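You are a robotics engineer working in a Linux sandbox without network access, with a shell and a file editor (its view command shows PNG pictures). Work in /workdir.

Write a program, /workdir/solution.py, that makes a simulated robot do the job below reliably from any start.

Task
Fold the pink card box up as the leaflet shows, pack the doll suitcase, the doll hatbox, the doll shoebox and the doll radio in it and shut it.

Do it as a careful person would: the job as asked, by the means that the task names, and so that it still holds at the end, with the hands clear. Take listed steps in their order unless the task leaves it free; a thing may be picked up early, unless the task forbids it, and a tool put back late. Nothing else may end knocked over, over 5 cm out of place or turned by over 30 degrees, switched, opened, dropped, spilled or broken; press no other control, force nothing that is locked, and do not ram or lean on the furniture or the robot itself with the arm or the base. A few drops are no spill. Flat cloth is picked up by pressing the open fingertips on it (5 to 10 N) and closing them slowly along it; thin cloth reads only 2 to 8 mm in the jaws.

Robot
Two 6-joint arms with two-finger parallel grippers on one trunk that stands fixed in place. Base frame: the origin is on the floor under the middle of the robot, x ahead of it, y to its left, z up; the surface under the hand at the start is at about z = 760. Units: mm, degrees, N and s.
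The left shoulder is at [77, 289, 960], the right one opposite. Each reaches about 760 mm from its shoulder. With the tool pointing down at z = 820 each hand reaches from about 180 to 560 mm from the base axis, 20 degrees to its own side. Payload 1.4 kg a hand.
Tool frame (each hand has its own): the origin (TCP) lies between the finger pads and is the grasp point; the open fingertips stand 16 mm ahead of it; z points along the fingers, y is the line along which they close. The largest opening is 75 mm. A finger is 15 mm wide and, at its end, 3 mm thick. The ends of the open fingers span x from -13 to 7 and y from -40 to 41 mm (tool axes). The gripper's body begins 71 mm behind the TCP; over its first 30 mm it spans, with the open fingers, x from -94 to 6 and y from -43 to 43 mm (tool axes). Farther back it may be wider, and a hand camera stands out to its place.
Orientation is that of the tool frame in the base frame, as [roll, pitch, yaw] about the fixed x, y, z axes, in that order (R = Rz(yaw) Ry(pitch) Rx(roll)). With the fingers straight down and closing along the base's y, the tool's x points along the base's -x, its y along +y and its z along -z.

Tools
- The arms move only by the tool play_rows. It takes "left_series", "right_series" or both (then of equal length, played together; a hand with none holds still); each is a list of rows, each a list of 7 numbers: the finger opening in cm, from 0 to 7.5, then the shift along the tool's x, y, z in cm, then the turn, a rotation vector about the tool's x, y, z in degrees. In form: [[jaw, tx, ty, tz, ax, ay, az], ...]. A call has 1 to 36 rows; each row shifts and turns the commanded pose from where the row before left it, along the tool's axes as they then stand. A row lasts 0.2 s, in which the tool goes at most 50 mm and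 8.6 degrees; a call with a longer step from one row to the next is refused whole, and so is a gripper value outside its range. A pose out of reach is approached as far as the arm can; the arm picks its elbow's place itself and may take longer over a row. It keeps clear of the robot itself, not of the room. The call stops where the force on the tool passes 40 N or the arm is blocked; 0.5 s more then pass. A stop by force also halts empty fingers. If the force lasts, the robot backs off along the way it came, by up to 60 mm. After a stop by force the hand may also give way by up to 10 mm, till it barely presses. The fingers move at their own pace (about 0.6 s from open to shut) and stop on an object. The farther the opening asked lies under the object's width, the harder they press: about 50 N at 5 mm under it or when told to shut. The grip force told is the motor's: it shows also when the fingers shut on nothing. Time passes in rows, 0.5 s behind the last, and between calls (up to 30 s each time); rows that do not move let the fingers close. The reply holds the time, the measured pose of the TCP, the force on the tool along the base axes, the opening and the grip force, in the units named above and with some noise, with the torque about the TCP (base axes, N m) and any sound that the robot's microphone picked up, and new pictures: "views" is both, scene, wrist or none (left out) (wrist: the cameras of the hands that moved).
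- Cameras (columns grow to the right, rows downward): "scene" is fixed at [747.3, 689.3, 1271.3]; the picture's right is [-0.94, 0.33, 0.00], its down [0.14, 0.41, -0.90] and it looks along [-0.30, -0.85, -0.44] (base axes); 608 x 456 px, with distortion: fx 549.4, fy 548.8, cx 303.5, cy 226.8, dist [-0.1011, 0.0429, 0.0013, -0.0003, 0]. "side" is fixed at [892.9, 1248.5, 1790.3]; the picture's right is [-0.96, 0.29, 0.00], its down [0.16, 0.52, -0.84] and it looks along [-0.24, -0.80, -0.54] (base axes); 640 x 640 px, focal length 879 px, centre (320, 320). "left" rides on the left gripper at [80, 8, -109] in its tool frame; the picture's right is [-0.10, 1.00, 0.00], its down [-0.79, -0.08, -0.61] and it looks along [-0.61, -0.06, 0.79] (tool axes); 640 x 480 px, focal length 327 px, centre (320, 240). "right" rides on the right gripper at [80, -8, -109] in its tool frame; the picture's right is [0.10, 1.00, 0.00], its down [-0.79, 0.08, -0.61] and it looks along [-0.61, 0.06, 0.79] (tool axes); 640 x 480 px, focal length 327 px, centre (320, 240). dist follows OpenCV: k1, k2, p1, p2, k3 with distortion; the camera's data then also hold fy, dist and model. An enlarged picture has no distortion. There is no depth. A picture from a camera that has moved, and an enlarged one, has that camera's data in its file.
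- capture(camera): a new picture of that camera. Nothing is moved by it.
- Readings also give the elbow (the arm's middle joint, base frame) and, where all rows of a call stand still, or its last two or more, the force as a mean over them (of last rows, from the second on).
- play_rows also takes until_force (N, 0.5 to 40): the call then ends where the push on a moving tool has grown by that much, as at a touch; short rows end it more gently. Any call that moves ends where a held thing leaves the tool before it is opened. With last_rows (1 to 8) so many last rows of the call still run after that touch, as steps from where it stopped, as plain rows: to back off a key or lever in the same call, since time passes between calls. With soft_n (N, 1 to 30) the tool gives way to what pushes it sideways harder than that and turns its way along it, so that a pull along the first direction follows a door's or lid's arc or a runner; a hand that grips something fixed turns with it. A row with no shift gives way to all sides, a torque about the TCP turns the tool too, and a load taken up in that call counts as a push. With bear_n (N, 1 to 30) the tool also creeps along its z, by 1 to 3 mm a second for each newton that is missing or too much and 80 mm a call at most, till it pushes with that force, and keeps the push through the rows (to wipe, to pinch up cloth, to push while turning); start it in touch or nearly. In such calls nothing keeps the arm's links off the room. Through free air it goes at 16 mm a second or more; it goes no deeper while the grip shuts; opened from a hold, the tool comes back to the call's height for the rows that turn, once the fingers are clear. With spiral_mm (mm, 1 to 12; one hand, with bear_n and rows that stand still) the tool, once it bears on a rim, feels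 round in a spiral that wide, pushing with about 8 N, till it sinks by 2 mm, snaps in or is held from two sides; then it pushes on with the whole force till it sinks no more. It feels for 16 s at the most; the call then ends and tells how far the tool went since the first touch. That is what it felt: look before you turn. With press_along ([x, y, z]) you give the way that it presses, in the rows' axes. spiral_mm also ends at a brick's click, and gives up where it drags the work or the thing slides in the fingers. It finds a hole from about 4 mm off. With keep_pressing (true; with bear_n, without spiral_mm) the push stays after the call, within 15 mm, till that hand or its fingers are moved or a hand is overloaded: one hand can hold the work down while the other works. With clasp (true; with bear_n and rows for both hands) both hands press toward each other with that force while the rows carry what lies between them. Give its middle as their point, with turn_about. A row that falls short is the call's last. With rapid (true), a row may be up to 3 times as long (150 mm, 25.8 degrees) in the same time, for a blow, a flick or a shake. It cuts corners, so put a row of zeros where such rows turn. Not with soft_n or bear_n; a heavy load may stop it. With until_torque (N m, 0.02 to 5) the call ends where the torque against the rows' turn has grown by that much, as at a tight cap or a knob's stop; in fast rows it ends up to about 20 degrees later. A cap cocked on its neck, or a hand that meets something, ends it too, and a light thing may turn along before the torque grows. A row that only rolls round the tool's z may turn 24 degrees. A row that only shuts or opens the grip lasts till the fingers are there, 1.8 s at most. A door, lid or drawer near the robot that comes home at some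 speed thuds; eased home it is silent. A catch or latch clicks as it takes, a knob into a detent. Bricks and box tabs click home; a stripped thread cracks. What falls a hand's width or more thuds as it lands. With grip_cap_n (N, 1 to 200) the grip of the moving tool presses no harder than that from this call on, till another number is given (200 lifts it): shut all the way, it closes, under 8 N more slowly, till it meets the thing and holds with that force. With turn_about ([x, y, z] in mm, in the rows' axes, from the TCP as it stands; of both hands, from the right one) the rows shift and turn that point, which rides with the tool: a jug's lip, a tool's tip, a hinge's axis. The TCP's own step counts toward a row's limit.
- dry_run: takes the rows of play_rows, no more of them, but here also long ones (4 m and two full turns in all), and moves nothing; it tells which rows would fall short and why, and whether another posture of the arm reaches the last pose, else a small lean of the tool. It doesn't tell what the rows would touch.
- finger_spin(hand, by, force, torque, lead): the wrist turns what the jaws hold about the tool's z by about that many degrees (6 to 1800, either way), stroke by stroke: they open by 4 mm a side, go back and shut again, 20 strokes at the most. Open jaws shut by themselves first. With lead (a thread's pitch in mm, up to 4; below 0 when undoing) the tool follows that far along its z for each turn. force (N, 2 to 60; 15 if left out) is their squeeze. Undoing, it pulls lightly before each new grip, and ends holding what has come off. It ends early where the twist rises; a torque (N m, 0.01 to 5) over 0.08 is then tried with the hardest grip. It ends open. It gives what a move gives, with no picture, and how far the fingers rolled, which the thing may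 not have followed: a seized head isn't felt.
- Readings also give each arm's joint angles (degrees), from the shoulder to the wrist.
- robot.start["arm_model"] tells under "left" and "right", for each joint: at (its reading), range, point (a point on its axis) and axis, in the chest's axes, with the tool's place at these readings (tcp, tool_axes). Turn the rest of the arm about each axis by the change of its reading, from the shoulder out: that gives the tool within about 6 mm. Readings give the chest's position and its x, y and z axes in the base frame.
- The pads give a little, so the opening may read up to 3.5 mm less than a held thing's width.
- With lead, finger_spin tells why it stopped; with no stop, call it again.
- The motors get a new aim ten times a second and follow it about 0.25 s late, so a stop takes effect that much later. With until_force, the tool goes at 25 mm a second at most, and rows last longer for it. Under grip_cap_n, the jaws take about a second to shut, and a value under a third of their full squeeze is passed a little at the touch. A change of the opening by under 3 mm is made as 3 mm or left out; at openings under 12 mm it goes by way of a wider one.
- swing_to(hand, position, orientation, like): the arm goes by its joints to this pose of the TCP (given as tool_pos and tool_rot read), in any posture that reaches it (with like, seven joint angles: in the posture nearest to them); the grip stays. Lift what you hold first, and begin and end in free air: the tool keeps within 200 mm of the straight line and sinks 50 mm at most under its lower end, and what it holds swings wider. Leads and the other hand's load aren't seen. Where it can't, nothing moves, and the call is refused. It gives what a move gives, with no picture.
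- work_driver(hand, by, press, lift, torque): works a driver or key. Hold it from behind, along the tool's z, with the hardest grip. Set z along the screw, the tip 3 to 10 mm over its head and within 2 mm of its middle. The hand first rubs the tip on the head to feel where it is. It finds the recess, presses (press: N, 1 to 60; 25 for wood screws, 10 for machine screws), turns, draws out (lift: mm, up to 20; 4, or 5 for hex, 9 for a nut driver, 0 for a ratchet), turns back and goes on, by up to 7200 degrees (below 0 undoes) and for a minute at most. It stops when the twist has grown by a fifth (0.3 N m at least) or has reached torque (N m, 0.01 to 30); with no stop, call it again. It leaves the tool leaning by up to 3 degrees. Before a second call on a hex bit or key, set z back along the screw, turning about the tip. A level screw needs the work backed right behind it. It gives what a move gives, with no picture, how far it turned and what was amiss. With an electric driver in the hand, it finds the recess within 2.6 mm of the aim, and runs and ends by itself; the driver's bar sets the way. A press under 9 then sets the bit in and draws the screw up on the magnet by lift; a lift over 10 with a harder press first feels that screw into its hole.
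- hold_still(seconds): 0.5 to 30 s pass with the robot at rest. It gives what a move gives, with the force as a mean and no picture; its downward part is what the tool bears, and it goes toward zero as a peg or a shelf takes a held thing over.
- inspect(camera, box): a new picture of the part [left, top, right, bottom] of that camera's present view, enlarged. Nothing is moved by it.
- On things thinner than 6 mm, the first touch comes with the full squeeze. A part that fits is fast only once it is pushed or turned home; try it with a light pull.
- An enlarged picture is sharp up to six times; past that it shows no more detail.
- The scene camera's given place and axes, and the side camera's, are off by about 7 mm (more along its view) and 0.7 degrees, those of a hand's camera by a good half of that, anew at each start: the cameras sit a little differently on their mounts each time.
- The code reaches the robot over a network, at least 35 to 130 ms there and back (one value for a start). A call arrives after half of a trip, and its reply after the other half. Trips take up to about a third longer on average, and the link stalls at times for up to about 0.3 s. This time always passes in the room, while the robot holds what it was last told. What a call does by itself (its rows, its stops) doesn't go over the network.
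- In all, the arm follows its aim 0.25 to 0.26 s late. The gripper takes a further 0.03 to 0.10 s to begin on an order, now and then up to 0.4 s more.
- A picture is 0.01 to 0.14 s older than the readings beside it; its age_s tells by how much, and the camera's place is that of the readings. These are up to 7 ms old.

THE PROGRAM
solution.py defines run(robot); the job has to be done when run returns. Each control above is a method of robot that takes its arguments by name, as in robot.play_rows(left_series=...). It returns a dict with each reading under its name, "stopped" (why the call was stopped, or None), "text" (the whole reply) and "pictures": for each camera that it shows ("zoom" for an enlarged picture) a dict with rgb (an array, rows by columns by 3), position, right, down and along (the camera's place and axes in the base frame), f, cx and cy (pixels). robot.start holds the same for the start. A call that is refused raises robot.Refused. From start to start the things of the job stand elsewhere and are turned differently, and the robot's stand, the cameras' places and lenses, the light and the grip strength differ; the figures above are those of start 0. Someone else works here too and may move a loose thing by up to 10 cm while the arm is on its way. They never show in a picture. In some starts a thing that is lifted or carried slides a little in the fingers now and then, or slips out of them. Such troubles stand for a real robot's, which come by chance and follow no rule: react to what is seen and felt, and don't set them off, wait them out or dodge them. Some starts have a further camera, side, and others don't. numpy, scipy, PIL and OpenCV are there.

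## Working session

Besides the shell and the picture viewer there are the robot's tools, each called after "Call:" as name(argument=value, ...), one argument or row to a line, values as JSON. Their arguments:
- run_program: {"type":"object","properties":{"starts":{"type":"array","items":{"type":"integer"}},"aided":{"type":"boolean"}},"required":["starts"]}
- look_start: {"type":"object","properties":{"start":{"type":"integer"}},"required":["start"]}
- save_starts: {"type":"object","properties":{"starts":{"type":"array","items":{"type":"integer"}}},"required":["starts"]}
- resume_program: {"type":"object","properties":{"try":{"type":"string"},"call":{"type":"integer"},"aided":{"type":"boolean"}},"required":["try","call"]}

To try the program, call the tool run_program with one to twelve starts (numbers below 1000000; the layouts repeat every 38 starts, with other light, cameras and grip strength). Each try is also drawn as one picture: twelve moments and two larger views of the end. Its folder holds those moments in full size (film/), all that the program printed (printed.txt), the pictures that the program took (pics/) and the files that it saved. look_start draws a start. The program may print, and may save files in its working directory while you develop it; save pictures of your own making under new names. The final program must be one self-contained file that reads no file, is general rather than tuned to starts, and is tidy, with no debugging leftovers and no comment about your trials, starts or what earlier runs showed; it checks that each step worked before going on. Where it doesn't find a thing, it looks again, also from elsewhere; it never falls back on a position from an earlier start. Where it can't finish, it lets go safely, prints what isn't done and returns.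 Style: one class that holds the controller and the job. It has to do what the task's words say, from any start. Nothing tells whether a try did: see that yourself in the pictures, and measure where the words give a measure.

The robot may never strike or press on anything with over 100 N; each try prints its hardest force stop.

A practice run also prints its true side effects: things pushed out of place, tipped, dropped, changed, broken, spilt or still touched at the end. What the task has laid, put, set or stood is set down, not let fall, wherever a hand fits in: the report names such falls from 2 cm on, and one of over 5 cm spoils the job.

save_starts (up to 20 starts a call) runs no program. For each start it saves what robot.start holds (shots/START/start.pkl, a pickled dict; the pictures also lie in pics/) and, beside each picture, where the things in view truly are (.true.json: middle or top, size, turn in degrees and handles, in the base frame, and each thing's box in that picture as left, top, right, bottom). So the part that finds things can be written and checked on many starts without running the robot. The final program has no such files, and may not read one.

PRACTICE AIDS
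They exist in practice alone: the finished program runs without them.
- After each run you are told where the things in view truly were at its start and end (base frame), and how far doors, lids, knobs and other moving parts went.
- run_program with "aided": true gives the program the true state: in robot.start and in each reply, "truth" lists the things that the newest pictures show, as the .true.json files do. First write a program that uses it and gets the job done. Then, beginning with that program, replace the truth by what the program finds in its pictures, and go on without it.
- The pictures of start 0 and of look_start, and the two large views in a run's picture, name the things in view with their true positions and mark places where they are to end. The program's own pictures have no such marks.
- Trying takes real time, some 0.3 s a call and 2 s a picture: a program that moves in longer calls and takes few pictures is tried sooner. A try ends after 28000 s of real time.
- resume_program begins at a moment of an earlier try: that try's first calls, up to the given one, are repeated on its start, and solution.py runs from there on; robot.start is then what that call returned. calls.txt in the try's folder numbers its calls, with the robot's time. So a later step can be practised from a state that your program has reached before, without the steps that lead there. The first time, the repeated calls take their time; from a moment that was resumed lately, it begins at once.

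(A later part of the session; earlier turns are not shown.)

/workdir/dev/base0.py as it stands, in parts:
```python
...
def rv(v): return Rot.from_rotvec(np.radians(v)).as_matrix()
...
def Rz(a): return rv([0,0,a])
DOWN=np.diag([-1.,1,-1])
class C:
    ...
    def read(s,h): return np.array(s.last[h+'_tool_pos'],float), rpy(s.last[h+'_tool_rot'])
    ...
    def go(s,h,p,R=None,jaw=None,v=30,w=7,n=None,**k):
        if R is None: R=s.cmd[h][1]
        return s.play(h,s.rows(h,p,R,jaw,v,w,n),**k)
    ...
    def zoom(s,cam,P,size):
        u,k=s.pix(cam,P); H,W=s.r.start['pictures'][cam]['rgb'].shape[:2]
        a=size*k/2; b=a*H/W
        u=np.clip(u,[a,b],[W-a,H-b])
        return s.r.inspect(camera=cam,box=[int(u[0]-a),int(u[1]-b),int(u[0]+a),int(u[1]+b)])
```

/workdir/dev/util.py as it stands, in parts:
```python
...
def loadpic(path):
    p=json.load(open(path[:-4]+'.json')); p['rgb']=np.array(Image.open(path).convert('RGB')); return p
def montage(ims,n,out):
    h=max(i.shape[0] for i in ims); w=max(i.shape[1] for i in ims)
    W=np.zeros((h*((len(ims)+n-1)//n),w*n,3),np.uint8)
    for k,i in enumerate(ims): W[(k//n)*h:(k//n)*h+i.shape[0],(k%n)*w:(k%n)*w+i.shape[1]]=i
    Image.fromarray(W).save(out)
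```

Call:
run_program(
  starts=[10],
  aided=true,
)

```text
start 10: the program ran to its end; ended at 47 s after 44 calls; force stops 0; side effects: none; picture: runs/005_start10/film.png
truly, at the start (base frame, mm): pink card box middle [468.0, -182.0, 761.0], turned -91.0 degrees; doll suitcase middle [510.0, 119.0, 773.0], turned 105.0 degrees; pink card box inside top [470.0, -182.0, 763.0], turned -91.0 degrees; doll hatbox middle [490.0, 209.0, 773.0], turned 101.0 degrees; doll shoebox middle [426.0, 103.0, 773.0], turned 94.0 degrees; doll radio middle [409.0, 194.0, 772.0], turned 107.0 degrees; pink card box inner wall middle [318.0, -179.0, 761.0], turned to 0.0 degrees (shut 90.0, open 0.0); pink card box wall top middle [345.0, -179.0, 761.0], turned to -0.0 degrees (shut 90.0, open 0.0); pink card box left front ear middle [373.0, -59.0, 761.0], turned to -0.0 degrees (shut 90.0, open 0.0); pink card box front wall middle [372.0, -180.0, 761.0], turned to -0.0 degrees (shut 90.0, open 0.0); pink card box left side middle [470.0, -61.0, 761.0], turned to 0.0 degrees (shut 90.0, open 0.0); pink card box right front ear middle [368.0, -300.0, 761.0], turned to -0.0 degrees (shut 90.0, open 0.0); pink card box right side middle [466.0, -302.0, 761.0], turned to 0.0 degrees (shut 90.0, open 0.0); pink card box left back ear middle [566.0, -63.0, 761.0], turned to 0.0 degrees (shut 90.0, open 0.0); pink card box back wall middle [564.0, -184.0, 761.0], turned to -0.0 degrees (shut 90.0, open 0.0); small white tray middle [458.0, 156.0, 765.0], turned 101.0 degrees
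truly, at the end (base frame, mm): pink card box middle [468.0, -182.0, 761.0], turned -91.0 degrees; doll suitcase middle [510.0, 119.0, 773.0], turned 105.0 degrees; pink card box inside top [470.0, -182.0, 763.0], turned -91.0 degrees; doll hatbox middle [490.0, 209.0, 773.0], turned 101.0 degrees; doll shoebox middle [426.0, 103.0, 773.0], turned 94.0 degrees; doll radio middle [409.0, 194.0, 772.0], turned 107.0 degrees; pink card box front wall middle [372.0, -180.0, 761.0], turned to -0.0 degrees (shut 90.0, open 0.0); pink card box right front ear middle [368.0, -300.0, 761.0], turned to -0.0 degrees (shut 90.0, open 0.0); pink card box right side middle [466.0, -302.0, 761.0], turned to 0.0 degrees (shut 90.0, open 0.0); pink card box wall top middle [345.0, -179.0, 761.0], turned to -0.0 degrees (shut 90.0, open 0.0); pink card box inner wall middle [318.0, -179.0, 761.0], turned to 0.0 degrees (shut 90.0, open 0.0); pink card box right back ear middle [561.0, -304.0, 761.0], turned to 0.0 degrees (shut 90.0, open 0.0); pink card box back wall middle [564.0, -184.0, 761.0], turned to -0.0 degrees (shut 90.0, open 0.0); pink card box left front ear middle [373.0, -59.0, 761.0], turned to -0.0 degrees (shut 90.0, open 0.0); pink card box left side middle [470.0, -61.0, 761.0], turned to 0.0 degrees (shut 90.0, open 0.0); pink card box left back ear middle [566.0, -63.0, 761.0], turned to 0.0 degrees (shut 90.0, open 0.0)
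truly, parts that move: pink card box inner wall turns from 90 (shut) to 0 (open) degrees: 0 at the start, 0 to 0 on the way, 0 at the end; pink card box wall top turns from 90 (shut) to 0 (open) degrees: -0 at the start, -0 to -0 on the way, -0 at the end; pink card box left front ear turns from 90 (shut) to 0 (open) degrees: -0 at the start, -0 to -0 on the way, -0 at the end; pink card box front wall turns from 90 (shut) to 0 (open) degrees: -0 at the start, -0 to -0 on the way, -0 at the end; pink card box left side turns from 90 (shut) to 0 (open) degrees: 0 at the start, 0 to 0 on the way, 0 at the end; pink card box right front ear turns from 90 (shut) to 0 (open) degrees: -0 at the start, -0 to -0 on the way, -0 at the end; pink card box right side turns from 90 (shut) to 0 (open) degrees: 0 at the start, 0 to 0 on the way, 0 at the end; pink card box left back ear turns from 90 (shut) to 0 (open) degrees: 0 at the start, 0 to 0 on the way, 0 at the end
 ] err [0.4 1.3 5. ] [ 0.  -0.5  0.4] F [1.  0.5 0.7] w 0.0 q [ 7.8 29.6  0.  85.1 64.8 90.   3.9] 
t=35.5 right p [ 413.5 -248.8  899.2] err [1.5 1.2 5.2] [ 0.  -0.6  0.4] F [0.4 0.9 0. ] w 0.0 q [ 7.8 29.8  0.  85.2 64.4 90.   3.9] 
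t=36.3 right p [ 413.8 -248.8  897. ] err [1.8 1.2 5. ] [ 0.  -0.6  0.4] F [0.2 1.2 0.5] w 0.0 q [ 7.8 29.9  0.  85.5 64.  90.   3.9] 
t=37.1 right p [ 414.4 -248.2  895.8] err [2.4 1.8 5.8] [ 0.  -0.7  0.4] F [0.  0.2 1.3] w 0.0 q [ 7.8 30.1  0.  85.6 63.7 90.   3.9] 
t=37.9 right p [ 413.8 -249.   891.7] err [1.8 1.  3.7] [ 0.  -0.5  0.4] F [ 0.5 -0.2  0.5] w 0.0 q [ 7.8 30.3  0.  86.2 63.  90.   3.9] 
t=38.6 right p [ 413.7 -248.9  891.7] err [1.7 1.1 1.7] [ 0.  -0.4  0.4] F [-0.7  0.5  0.6] w 0.0 q [ 7.8 30.3  0.  86.2 63.  90.   3.9] 
t=39.4 right p [ 412.5 -249.1  892. ] err [0.5 0.9 0. ] [ 0.  -0.2  0.4] F [ 1.   0.4 -0.8] w 0.0 q [ 7.8 30.3  0.  86.2 63.3 90.   3.9] 
t=40.2 right p [ 410.3 -249.1  892.4] err [-1.7  0.9 -1.6] [-0.1  0.3  0.4] F [-1.6 -0.1 -0.8] w 0.0 q [ 7.8 30.3  0.  86.2 63.8 90.   3.9] 
t=41.0 right p [ 410.7 -249.3  894. ] err [-1.3  0.7 -2. ] [-0.1  0.3  0.4] F [-1.4 -0.4 -0.4] w 0.0 q [ 7.8 30.3  0.  85.8 64.2 90.   3.9] 
t=41.8 right p [ 411.  -249.   895.8] err [-1.   1.  -2.2] [-0.1  0.3  0.4] F [-1.5 -0.1 -0.5] w 0.0 q [ 7.8 30.3  0.  85.4 64.6 90.   3.9] 
t=42.6 right p [ 411.5 -249.4  897.7] err [-0.5  0.6 -2.3] [-0.1  0.3  0.4] F [-1.1 -0.2 -0.4] w 0.0 q [ 7.7 30.3  0.  85.  65.  90.   3.9] 
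t=43.4 right p [ 411.  -249.   897.8] err [-1.  -1.  -2.2] [-0.1  0.4  0.4] F [-1.1  0.8 -0.5] w 0.0 q [ 7.8 30.3  0.  85.  65.1 90.   4. ] 
t=44.2 right p [ 411.  -247.5  897.9] err [-1.  -1.5 -2.1] [-0.1  0.4  0.3] F [-0.3  0.3 -1.6] w 0.0 q [ 8.  30.3  0.  85.  65.1 90.   4.2] 
t=45.0 right p [ 411.  -246.9  897.9] err [-1.  -2.9 -2.1] [-0.1  0.4  0.2] F [-0.3 -0.6 -0.4] w 0.0 q [ 8.1 30.3  0.  85.  65.1 90.   4.4] 
t=45.7 right p [ 410.5 -244.   898. ] err [-1.5 -2.  -2. ] [-0.1  0.3  0.1] F [-1.3 -0.1 -0.9] w 0.0 q [ 8.5 30.3  0.  84.9 65.1 90.   4.8] 
t=46.5 right p [ 411.  -241.9  898.4] err [-1.  -1.9 -1.6] [-0.   0.2  0.1] F [-0.2 -2.  -2. ] w 0.0 q [ 8.8 30.3  0.  84.8 65.1 90.   5.1] 
t=47.3 right p [ 411.8 -239.9  899.9] err [-0.2 -1.9 -0.1] [-0.   0.1  0.1] F [-1.5  0.   0.4] w 0.0 q [ 9.  30.3  0.  84.4 65.4 90.   5.4] 
right hand would fall short: row 1 (row 1: joint 4 at its end (1 is at the shoulder); short by 400.0 mm and 0.0 degrees; no clear posture reaches the last pose from here)
```

```bash
cd /workdir; head -48 runs/005_start10/printed.txt | cut -c1-170; ls runs/005_start10/pics | grep png | tr '\n' ' '; cd dev; python3 -c "
from util import *
fs=sorted(glob.glob('/workdir/runs/005_start10/pics/*zoom.png'))
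montage([loadpic(f)['rgb'] for f in fs],2,'/workdir/m1.png')
fs=sorted(glob.glob('/workdir/runs/005_start10/pics/*right.png'))
montage([loadpic(f)['rgb'] for f in fs[2:]],2,'/workdir/m2.png')
"
```

```text
t=1.8 right p [ 395.7 -249.3  903.4] err [-4.3  0.7  3.4] [-0.1 -0.2 -0.1] F [-2.8 -0.5  0.1] w 75.1 q [ 7.6 26.   0.  90.  63.8 90.1  7.7] 
t: 1.8
left_tool_pos: [258.8, 467.7, 970.9]
left_tool_rot: [179.4, -0.1, -179.7]
left_contact_force: [-1.0, 1.6, 0.6]
left_ft_torque: [0.0, 0.01, 0.0]
left_grip_width: 75.1
left_finger_force: 0.2
left_joint angles: [-34.4, 4.8, 0.0, 101.6, 73.2, 90.5, -34.1]
left_elbow: [94.9, 323.9, 1223.1]
right_tool_pos: [395.7, -249.3, 903.4]
right_tool_rot: [-179.9, 0.2, 179.9]
right_contact_force: [-2.8, -0.5, 0.1]
right_ft_torque: [-0.04, 0.0, -0.03]
right_grip_width: 75.1
right_finger_force: 0.0
right_joint angles: [7.6, 26.0, 0.0, 90.0, 63.8, 90.1, 7.7]
right_elbow: [195.1, -282.1, 1196.9]
right joints allow a turn about the tool's z of: [110.0, -130.0]
chest position: [-0.0, -0.1, 960.1]
chest axes: [[1.0, 0.0, 0.0], [0.0, 1.0, 0.0], [0.0, 0.0, 1.0]]
t=2.6 right p [ 396.  -249.3  903.1] err [-4.   0.7  3.1] [-0.1 -0.2 -0.1] F [-1.4 -0.5  0. ] w 75.1 q [ 7.6 26.1  0.  89.9 63.8 90.1  7.7] 
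t=3.4 right p [ 396.  -249.3  903.1] err [-4.   0.7  3.1] [-0.1 -0.2 -0.1] F [-1.8  1.1 -0.4] w 75.1 q [ 7.6 26.1  0.  89.9 63.8 90.1  7.7] 
t=4.2 right p [ 396.  -249.3  903.1] err [-4.   0.7  3.1] [-0.1 -0.2 -0.1] F [-2.4 -0.1 -0.2] w 75.1 q [ 7.6 26.1  0.  89.9 63.8 90.1  7.7] 
t=5.5 right p [ 397.2 -250.5  901.6] err [-2.8 -0.5  1.6] [-0.1 -0.  -0.6] F [-1.3  0.3  0.6] w 75.1 q [ 7.8 26.6  0.  89.5 63.8 90.1  4.9] 
t=8.8 right p [ 401.  -250.4  897.3] err [ 1.  -0.4 -2.7] [-0.1  0.4 -0.7] F [ 1.6  0.6 -0.2] w 75.1 q [ 15.4  20.2   0.   99.8  60.5  90.  -77.3] 
t=12.1 right p [ 398.6 -248.6  901.6] err [-1.4  1.4  1.6] [ 0.  -0.2  0.4] F [-1.1 -0.5  0. ] w 75.1 q [ 8.1 26.8  0.  89.3 63.7 90.1  4.3] 
t=13.7 right p [ 398.6 -249.7  901.5] err [-1.4  0.3  1.5] [ 0.  -0.2  0.2] F [-1.5  0.4  0.2] w 29.6 q [ 7.9 26.8  0.  89.3 63.7 90.1  4.2] 
t=17.0 right p [ 400.1 -250.7  898. ] err [ 0.1 -0.7 -2. ] [-0.2  0.4 -0.8] F [ 0.4 -0.2  0. ] w 29.6 q [ 15.5  20.    0.   99.9  60.6  90.  -77.2] 
t=20.3 right p [ 398.5 -249.   901.8] err [-1.5  1.   1.8] [ 0.  -0.3  0.5] F [-1.9 -0.1 -0.1] w 29.6 q [ 8.1 26.6  0.  89.4 63.6 90.1  4. ] 
t=21.9 right p [ 399.2 -249.3  902.1] err [-0.8  0.7  2.1] [ 0.  -0.1  0.5] F [-0.5  0.  -0.2] w 0.0 q [ 8.  27.   0.  88.9 64.  90.1  4. ] 
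t=25.1 right p [ 400.7 -250.9  898.5] err [ 0.7 -0.9 -1.5] [ 0.1  0.5 -0.4] F [ 1.9  0.7 -0.7] w 0.0 q [ 15.3  20.    0.   99.7  60.8  89.8 -77.8] 
t=28.4 right p [ 399.  -248.5  901.7] err [-1.   1.5  1.7] [ 0.  -0.2  0.8] F [-0.9 -0.1 -0.4] w 0.0 q [ 8.2 26.8  0.  89.1 63.8 90.1  3.9] 
t=29.2 right p [ 399.7 -248.6  901.4] err [-2.3  1.4  1.4] [ 0.  -0.2  0.7] F [-2.4  0.8  0. ] w 0.0 q [ 8.1 27.1  0.  88.9 63.9 90.1  3.9] 
t=30.0 right p [ 402.5 -248.6  901.9] err [-1.5  1.4  1.9] [ 0.  -0.4  0.7] F [-2.2  0.6 -0.8] w 0.0 q [ 8.  27.5  0.  88.1 64.  90.1  3.9] 
t=30.8 right p [ 404.5 -248.7  902. ] err [-1.5  1.3  2. ] [ 0.  -0.4  0.6] F [-2.4 -0.7 -0.2] w 0.0 q [ 8.  27.9  0.  87.4 64.3 90.1  3.9] 
t=31.6 right p [ 407.4 -248.4  901.2] err [-0.6  1.6  1.2] [ 0.  -0.4  0.6] F [-1.8  0.3 -0.4] w 0.0 q [ 8.  28.6  0.  86.6 64.4 90.1  3.9] 
t=32.4 right p [ 409.5 -248.2  901.6] err [-0.5  1.8  1.6] [ 0.  -0.5  0.6] F [-1.9 -0.2 -0.3] w 0.0 q [ 8.  29.   0.  85.9 64.7 90.1  3.9] 
t=33.1 right p [ 411.5 -248.1  902.1] err [-0.5  1.9  2.1] [ 0.  -0.4  0.6] F [-2.  -0.4 -0.6] w 0.0 q [ 7.9 29.4  0.  85.1 65.  90.1  3.9] 
t=33.9 right p [ 411.6 -248.7  901. ] err [-0.4  1.3  3. ] [ 0.  -0.3  0.4] F [-1.7  0.5 -0.1] w 0.0 q [ 7.8 29.6  0.  85.1 65.  90.   3.9] 
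t=34.7 right p [ 412.4 -248.7  901. ] err [0.4 1.3 5. ] [ 0.  -0.5  0.4] F [1.  0.5 0.7] w 0.0 q [ 7.8 29.6  0.  85.1 64.8 90.   3.9] 
t=35.5 right p [ 413.5 -248.8  899.2] err [1.5 1.2 5.2] [ 0.  -0.6  0.4] F [0.4 0.9 0. ] w 0.0 q [ 7.8 29.8  0.  85.2 64.4 90.   3.9] 
t=36.3 right p [ 413.8 -248.8  897. ] err [1.8 1.2 5. ] [ 0.  -0.6  0.4] F [0.2 1.2 0.5] w 0.0 q [ 7.8 29.9  0.  85.5 64.  90.   3.9] 
t=37.1 right p [ 414.4 -248.2  895.8] err [2.4 1.8 5.8] [ 0.  -0.7  0.4] F [0.  0.2 1.3] w 0.0 q [ 7.8 30.1  0.  85.6 63.7 90.   3.9] 
t=37.9 right p [ 413.8 -249.   891.7] err [1.8 1.  3.7] [ 0.  -0.5  0.4] F [ 0.5 -0.2  0.5] w 0.0 q [ 7.8 30.3  0.  86.2 63.  90.   3.9] 
t=38.6 right p [ 413.7 -248.9  891.7] err [1.7 1.1 1.7] [ 0.  -0.4  0.4] F [-0.7  0.5  0.6] w 0.0 q [ 7.8 30.3  0.  86.2 63.  90.   3.9] 
t=39.4 right p [ 412.5 -249.1  892. ] err [0.5 0.9 0. ] [ 0.  -0.2  0.4] F [ 1.   0.4 -0.8] w 0.0 q [ 7.8 30.3  0.  86.2 63.3 90.   3.9] 
t=40.2 right p [ 410.3 -249.1  892.4] err [-1.7  0.9 -1.6] [-0.1  0.3  0.4] F [-1.6 -0.1 -0.8] w 0.0 q [ 7.8 30.3  0.  86.2 63.8 90.   3.9] 
000_left.png 000_right.png 000_scene.png 000_side.png 001_right.png 005_right.png 007_zoom.png 008_right.png 009_zoom.png 012_right.png 013_zoom.png 014_right.png 015_zoom.png 018_right.png 019_zoom.png 020_right.png 021_zoom.png 
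```

View /workdir/m1.png

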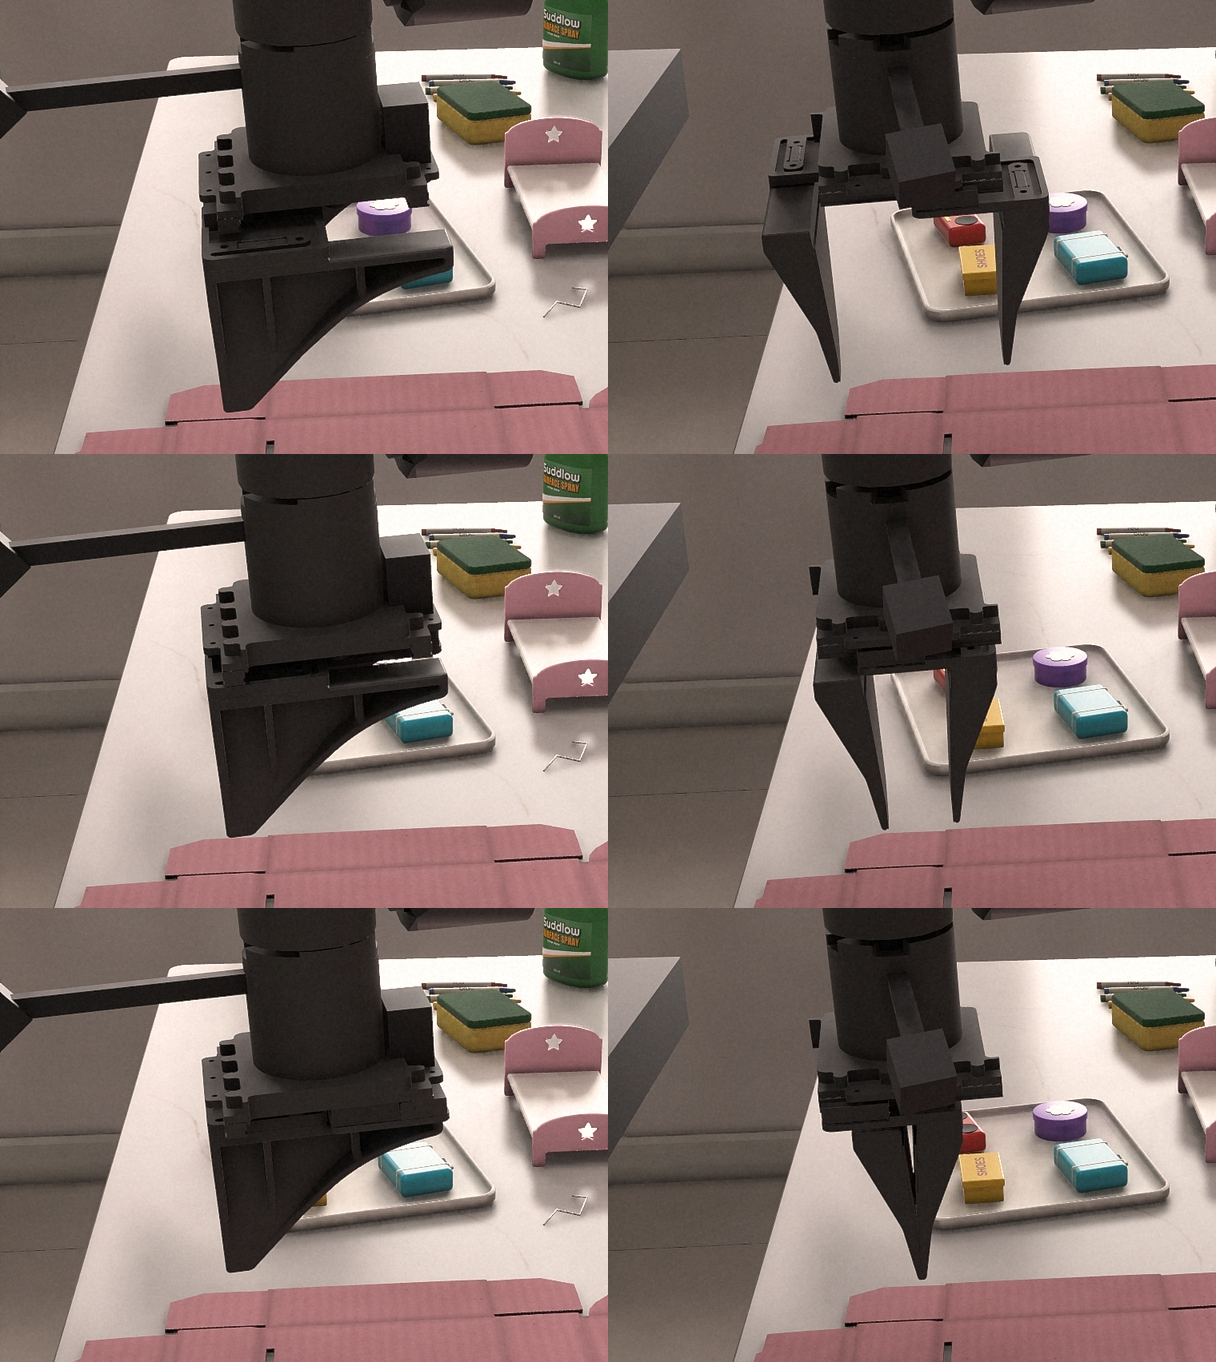

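View /workdir/m2.png

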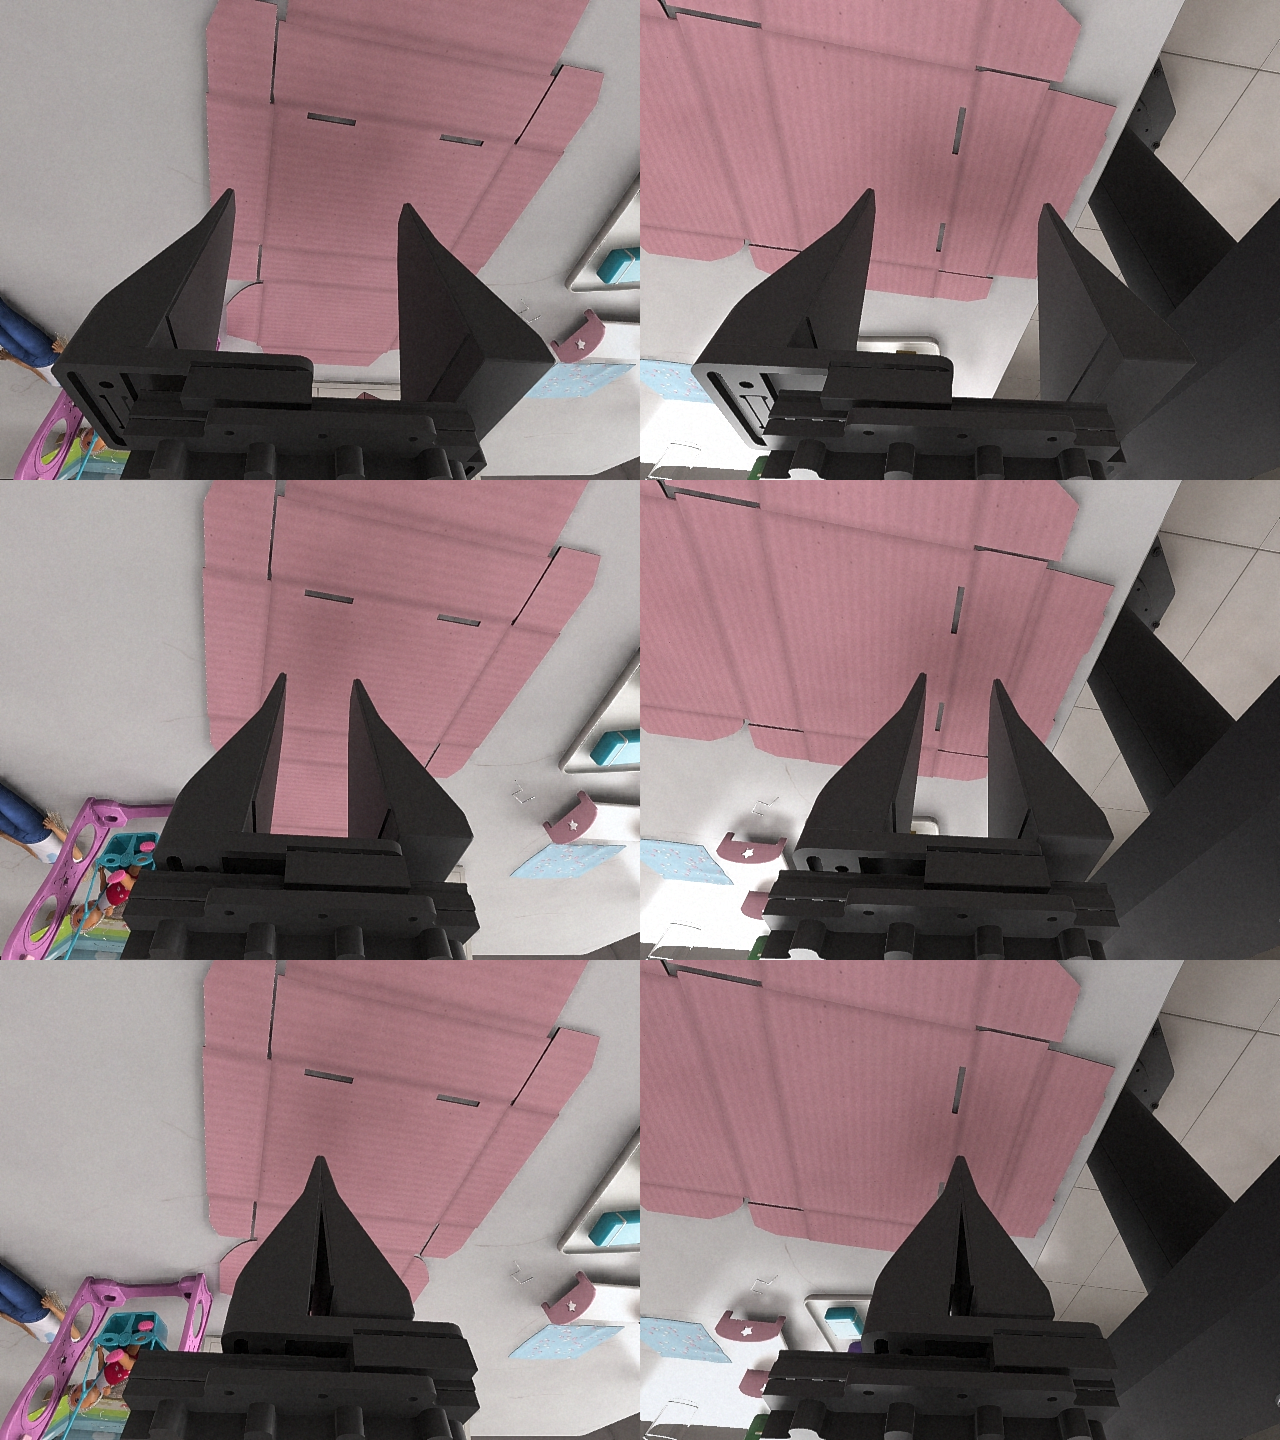

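```bash
cd /workdir; cat >> dev/base0.py <<'EOF'
    def T(s):
        return {t['name'].replace('pink card box','').strip():t for t in s.last.get('truth',[])}
    def box(s):
        t=s.T()['']; s.bc=np.array([*t['centre'][:2],760.]); s.bR=Rz(t['yaw'])
    def W(s,*p): return s.bc+s.bR@np.array(p,float)
    def B(s,p): return s.bR.T@(np.array(p)-s.bc)
    def ori(s,yaw=0,lean=0,az=0):
        # yaw 0: tool x to box -y ; lean: the body leans toward azimuth az (box frame)
        return s.bR@rv(lean*np.array([-np.sin(np.radians(az)),np.cos(np.radians(az)),0]))@Rz(90+yaw)@DOWN
    def tip(s,h,p,R=None,**k):
        if R is None: R=s.cmd[h][1]
        return s.go(h,s.W(*p)-R@[-2,0,16],R,**k)
    def tipnow(s,h):
        p,R=s.read(h); return s.B(p+R@[-2,0,16])
    def ang(s):
        T=s.T(); print('    ',{k:t['now'] for k,t in T.items() if 'now' in t and abs(t['now'])>0.5}, T.get('',{}).get('centre'),T.get('',{}).get('yaw'),T.get('',{}).get('tilt'))
    def show(s,h):
        p,R=s.read(h); L=s.last
        print(f"t={L['t']:.1f} {h[0]} tip",s.tipnow(h),'err',s.bR.T@(p-s.cmd[h][0]),'F',s.bR.T@np.array(L[h+'_contact_force']),'w',L[h+'_grip_width'],L['stopped'] or '')
EOF
cat > dev/e2.py <<'EOF'
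def run(robot):
    c=C(robot); c.box()
    c.tip('left',[-50,0,120],c.ori(0,20,180),jaw=0)
    c.tip('right',[165,0,60],c.ori(0,25,0),jaw=0)
    c.tip('left',[-50,0,25],views='wrist')
    for z in range(15,-22,-4): c.tip('left',[-50,0,z])
    c.tip('right',[165,0,20],views='wrist')
    for z in range(12,-9,-3): c.tip('right',[165,0,z])
    c.zoom('scene',c.W(130,0,20),200); c.ang()
    for x in range(160,130,-4): c.tip('right',[x,0,-5]); c.ang()
    c.zoom('scene',c.W(130,0,20),200); c.ang()
    for a in (5,10,15,20,30,45,60):
        c.tip('right',[96.5+38*np.cos(np.radians(a)),0,-3+45*np.sin(np.radians(a))]); c.ang()
    c.zoom('scene',c.W(130,0,20),200); c.ang()
    robot.capture(camera='right')
EOF
cat dev/base0.py dev/e2.py > solution.py
```

```text
(no output)
```

Call:
run_program(
  starts=[10],
  aided=true,
)

```text
start 10: the program ran to its end; ended at 35 s after 40 calls; force stops 0; side effects: gift left side is still touched; picture: runs/006_start10/film.png
truly, at the start (base frame, mm): pink card box middle [468.0, -182.0, 761.0], turned -91.0 degrees; doll suitcase middle [510.0, 119.0, 773.0], turned 105.0 degrees; pink card box inside top [470.0, -182.0, 763.0], turned -91.0 degrees; doll hatbox middle [490.0, 209.0, 773.0], turned 101.0 degrees; doll shoebox middle [426.0, 103.0, 773.0], turned 94.0 degrees; doll radio middle [409.0, 194.0, 772.0], turned 107.0 degrees; pink card box inner wall middle [318.0, -179.0, 761.0], turned to 0.0 degrees (shut 90.0, open 0.0); pink card box wall top middle [345.0, -179.0, 761.0], turned to -0.0 degrees (shut 90.0, open 0.0); pink card box left front ear middle [373.0, -59.0, 761.0], turned to -0.0 degrees (shut 90.0, open 0.0); pink card box front wall middle [372.0, -180.0, 761.0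], turned to -0.0 degrees (shut 90.0, open 0.0); pink card box left side middle [470.0, -61.0, 761.0], turned to 0.0 degrees (shut 90.0, open 0.0); pink card box right front ear middle [368.0, -300.0, 761.0], turned to -0.0 degrees (shut 90.0, open 0.0); pink card box right side middle [466.0, -302.0, 761.0], turned to 0.0 degrees (shut 90.0, open 0.0); pink card box left back ear middle [566.0, -63.0, 761.0], turned to 0.0 degrees (shut 90.0, open 0.0); pink card box back wall middle [564.0, -184.0, 761.0], turned to -0.0 degrees (shut 90.0, open 0.0); small white tray middle [458.0, 156.0, 765.0], turned 101.0 degrees
truly, at the end (base frame, mm): pink card box middle [468.0, -182.0, 762.0], turned -91.0 degrees; doll suitcase middle [510.0, 119.0, 773.0], turned 105.0 degrees; pink card box inside top [470.0, -182.0, 763.0], turned -91.0 degrees; doll hatbox middle [490.0, 209.0, 773.0], turned 101.0 degrees; doll shoebox middle [426.0, 103.0, 773.0], turned 94.0 degrees; doll radio middle [409.0, 194.0, 772.0], turned 107.0 degrees; pink card box left side middle [470.0, -61.0, 761.0], turned to -0.0 degrees (shut 90.0, open 0.0); pink card box right side middle [466.0, -302.0, 762.0], turned to -0.0 degrees (shut 90.0, open 0.0); pink card box left front ear middle [373.0, -59.0, 762.0], turned to 0.0 degrees (shut 90.0, open 0.0); pink card box right front ear middle [368.0, -300.0, 762.0], turned to 0.0 degrees (shut 90.0, open 0.0); pink card box right back ear middle [561.0, -304.0, 762.0], turned to 0.0 degrees (shut 90.0, open 0.0); pink card box left back ear middle [566.0, -63.0, 762.0], turned to 0.0 degrees (shut 90.0, open 0.0); pink card box front wall middle [372.0, -180.0, 762.0], turned to 0.0 degrees (shut 90.0, open 0.0); pink card box wall top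 middle [345.0, -179.0, 762.0], turned to 0.0 degrees (shut 90.0, open 0.0); pink card box back wall middle [564.0, -184.0, 762.0], turned to -0.0 degrees (shut 90.0, open 0.0); pink card box inner wall middle [318.0, -179.0, 762.0], turned to 0.0 degrees (shut 90.0, open 0.0)
truly, parts that move: pink card box inner wall turns from 90 (shut) to 0 (open) degrees: 0 at the start, 0 to 0 on the way, 0 at the end; pink card box wall top turns from 90 (shut) to 0 (open) degrees: -0 at the start, -0 to -0 on the way, 0 at the end; pink card box left front ear turns from 90 (shut) to 0 (open) degrees: -0 at the start, -0 to -0 on the way, 0 at the end; pink card box front wall turns from 90 (shut) to 0 (open) degrees: -0 at the start, -0 to -0 on the way, 0 at the end; pink card box left side turns from 90 (shut) to 0 (open) degrees: 0 at the start, 0 to 0 on the way, -0 at the end; pink card box right front ear turns from 90 (shut) to 0 (open) degrees: -0 at the start, -0 to -0 on the way, 0 at the end; pink card box right side turns from 90 (shut) to 0 (open) degrees: 0 at the start, 0 to 0 on the way, -0 at the end; pink card box left back ear turns from 90 (shut) to 0 (open) degrees: 0 at the start, 0 to 0 on the way, 0 at the end
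-0.8  2.7] w 0.0 
t=17.6 r tip [166.8   2.   25.2] err [1.6 1.8 5.3] F [ 0.  -0.8  1.3] w 0.0 
t=18.4 r tip [166.5   2.3  17. ] err [1.3 2.2 5.1] F [-0.6 -0.8  0.8] w 0.0 
t=19.2 r tip [166.8   2.9  14.6] err [1.6 2.7 5.7] F [ 0.7 -1.   0.5] w 0.0 
t=20.0 r tip [166.7   2.4  11.3] err [1.5 2.3 5.4] F [ 0.2 -1.5  0.5] w 0.0 
t=20.8 r tip [166.9   2.4   8.3] err [1.7 2.3 5.4] F [-0.7 -0.8  1. ] w 0.0 
t=21.6 r tip [167.1   3.9   5.6] err [1.8 3.7 5.7] F [0.5 0.5 0.6] w 0.0 
t=22.4 r tip [166.8   2.7   2.7] err [1.6 2.5 5.8] F [ 0.4 -0.3  0.6] w 0.0 
t=23.1 r tip [167.    3.4   0. ] err [1.7 3.2 6.1] F [-0.7  0.5  1.1] w 0.0 
     {} [468.0, -182.0, 762.0] -91.0 0
t=24.0 r tip [164.5   2.9  -1.1] err [4.4 2.8 4. ] F [ 2.3 -1.5  2.5] w 0.0 
     {} [468.0, -182.0, 762.0] -91.0 0
t=24.8 r tip [164.4   3.3  -1. ] err [8.1 3.1 4.1] F [3.3 2.3 2.4] w 0.0 
     {} [468.0, -182.0, 762.0] -91.0 0
t=25.6 r tip [162.1   3.9  -0.9] err [9.8 3.6 4.2] F [4.3 2.7 3. ] w 0.0 
     {} [468.0, -182.0, 762.0] -91.0 0
t=26.4 r tip [161.7   4.1  -0.7] err [13.3  3.8  4.4] F [4.2 0.9 3.2] w 0.0 
     {} [468.0, -182.0, 762.0] -91.0 0
t=27.1 r tip [158.2   4.6  -1.1] err [13.7  4.3  4.1] F [4.2 0.9 2.6] w 0.0 
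     {} [468.0, -182.0, 762.0] -91.0 0
t=27.9 r tip [155.8   4.9  -1. ] err [15.3  4.5  4.2] F [5.  0.9 3.7] w 0.0 
     {} [468.0, -182.0, 762.0] -91.0 0
t=28.7 r tip [151.6   5.   -1.3] err [15.1  4.7  3.9] F [5.1 2.3 3.6] w 0.0 
     {} [468.0, -182.0, 762.0] -91.0 0
t=29.5 r tip [147.5   5.   -1.2] err [15.   4.7  4. ] F [4.3 2.  2.5] w 0.0 
     {} [468.0, -182.0, 762.0] -91.0 0
     {} [468.0, -182.0, 762.0] -91.0 0
t=30.4 r tip [141.1   2.8  -0. ] err [ 6.5  2.7 -0.8] F [-0.   1.5  1.9] w 0.0 
     {} [468.0, -182.0, 762.0] -91.0 0
t=31.2 r tip [141.    2.4   0.3] err [ 6.7  2.3 -4.4] F [2.3 1.7 0.6] w 0.0 
     {} [468.0, -182.0, 762.0] -91.0 0
t=32.0 r tip [139.9  -0.4   2.1] err [ 6.5 -0.3 -6.4] F [-0.   1.6 -0.6] w 0.0 
     {} [468.0, -182.0, 762.0] -91.0 0
t=32.8 r tip [137.3  -1.3   5.5] err [ 4.9 -1.2 -6.8] F [ 0.1  2.1 -1.8] w 0.0 
     {} [468.0, -182.0, 762.0] -91.0 0
t=33.5 r tip [134.9  -1.5  12.4] err [ 5.3 -1.3 -7. ] F [ 0.5  3.7 -1.7] w 0.0 
     {} [468.0, -182.0, 762.0] -91.0 0
t=34.3 r tip [127.7  -0.6  22.4] err [ 4.1 -0.6 -6.3] F [ 0.9  4.3 -1.6] w 0.0 
     {} [468.0, -182.0, 762.0] -91.0 0
t=35.1 r tip [120.1   0.2  30.1] err [ 4.4  0.2 -5.8] F [ 0.7  4.6 -0.2] w 0.0 
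     {} [468.0, -182.0, 762.0] -91.0 0
     {} [468.0, -182.0, 762.0] -91.0 0
```

```bash
cd /workdir; head -16 runs/006_start10/printed.txt | cut -c1-170; ls runs/006_start10/pics | grep png | tr '\n' ' '; cat > dev/mont.py <<'EOF'
import sys
from util import *
run=sys.argv[1]; pat=sys.argv[2] if len(sys.argv)>2 else ''; n=int(sys.argv[3]) if len(sys.argv)>3 else 3; sc=float(sys.argv[4]) if len(sys.argv)>4 else 1
import re
d=glob.glob(f'/workdir/runs/{run}_*')[0]
fs=[f for f in sorted(glob.glob(d+'/pics/*.png'),key=lambda f:(int(f.split('/')[-1].split('_')[0]),f)) if re.search(pat,f.split('/')[-1]) and not f.split('/')[-1].startswith('000')]
ims=[]
for f in fs:
    im=cv2.resize(np.array(Image.open(f).convert('RGB')),None,fx=sc,fy=sc,interpolation=cv2.INTER_AREA); cv2.putText(im,f.split('/')[-1][:-4],(3,15),0,.5,(0,255,0),1); ims.append(im)
print(len(ims)); montage(ims,n,'/workdir/m1.png')
EOF
cd dev; python3 mont.py 006 '' 3 0.8
```

```text
t=4.6 l tip [-130.5  -27.5  135.5] err [-79.8 -27.8  15.7] F [-0.7 -0.5  0.7] w 0.0 
t=7.4 r tip [164.8  -1.7  61.8] err [-0.4 -1.7  1.9] F [-1.8 -4.8  0.6] w 0.0 
t=8.8 l tip [-132.1  -28.    42. ] err [-81.4 -28.2  17.2] F [-0.7 -2.5  1.7] w 0.0 
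t=9.5 l tip [-130.9  -27.5   33.1] err [-80.2 -27.7  18.3] F [0.3 0.  2.4] w 0.0 
t=10.3 l tip [-131.8  -27.4   28.6] err [-81.1 -27.6  17.8] F [-1.2 -2.4  1.4] w 0.0 
t=11.1 l tip [-131.9  -27.    25.3] err [-81.2 -27.2  18.5] F [ 0.4 -0.9  1.1] w 0.0 
t=11.9 l tip [-131.8  -27.    21. ] err [-81.1 -27.2  18.2] F [1.9 1.5 0.9] w 0.0 
t=12.7 l tip [-132.2  -28.1   16. ] err [-81.5 -28.3  17.2] F [1.4 2.3 0.3] w 0.0 
t=13.5 l tip [-132.8  -28.    12.6] err [-82.1 -28.2  17.8] F [-0.   0.8  0.9] w 0.0 
t=14.3 l tip [-133.5  -28.2    8. ] err [-82.8 -28.3  17.3] F [-0.1 -0.9  0.6] w 0.0 
t=15.1 l tip [-133.1  -27.4    5. ] err [-82.4 -27.6  18.2] F [0.4 0.3 0.3] w 0.0 
t=15.8 l tip [-133.6  -27.1    4.1] err [-82.9 -27.3  21.3] F [1.5 2.4 3. ] w 0.0 
t=16.6 l tip [-133.7  -27.     3.7] err [-83.  -27.1  24.9] F [-0.5 -0.8  2.7] w 0.0 
t=17.6 r tip [166.8   2.   25.2] err [1.6 1.8 5.3] F [ 0.  -0.8  1.3] w 0.0 
t=18.4 r tip [166.5   2.3  17. ] err [1.3 2.2 5.1] F [-0.6 -0.8  0.8] w 0.0 
t=19.2 r tip [166.8   2.9  14.6] err [1.6 2.7 5.7] F [ 0.7 -1.   0.5] w 0.0 
000_left.png 000_right.png 000_scene.png 000_side.png 004_left.png 016_right.png 025_zoom.png 036_zoom.png 045_zoom.png 046_right.png 6
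```

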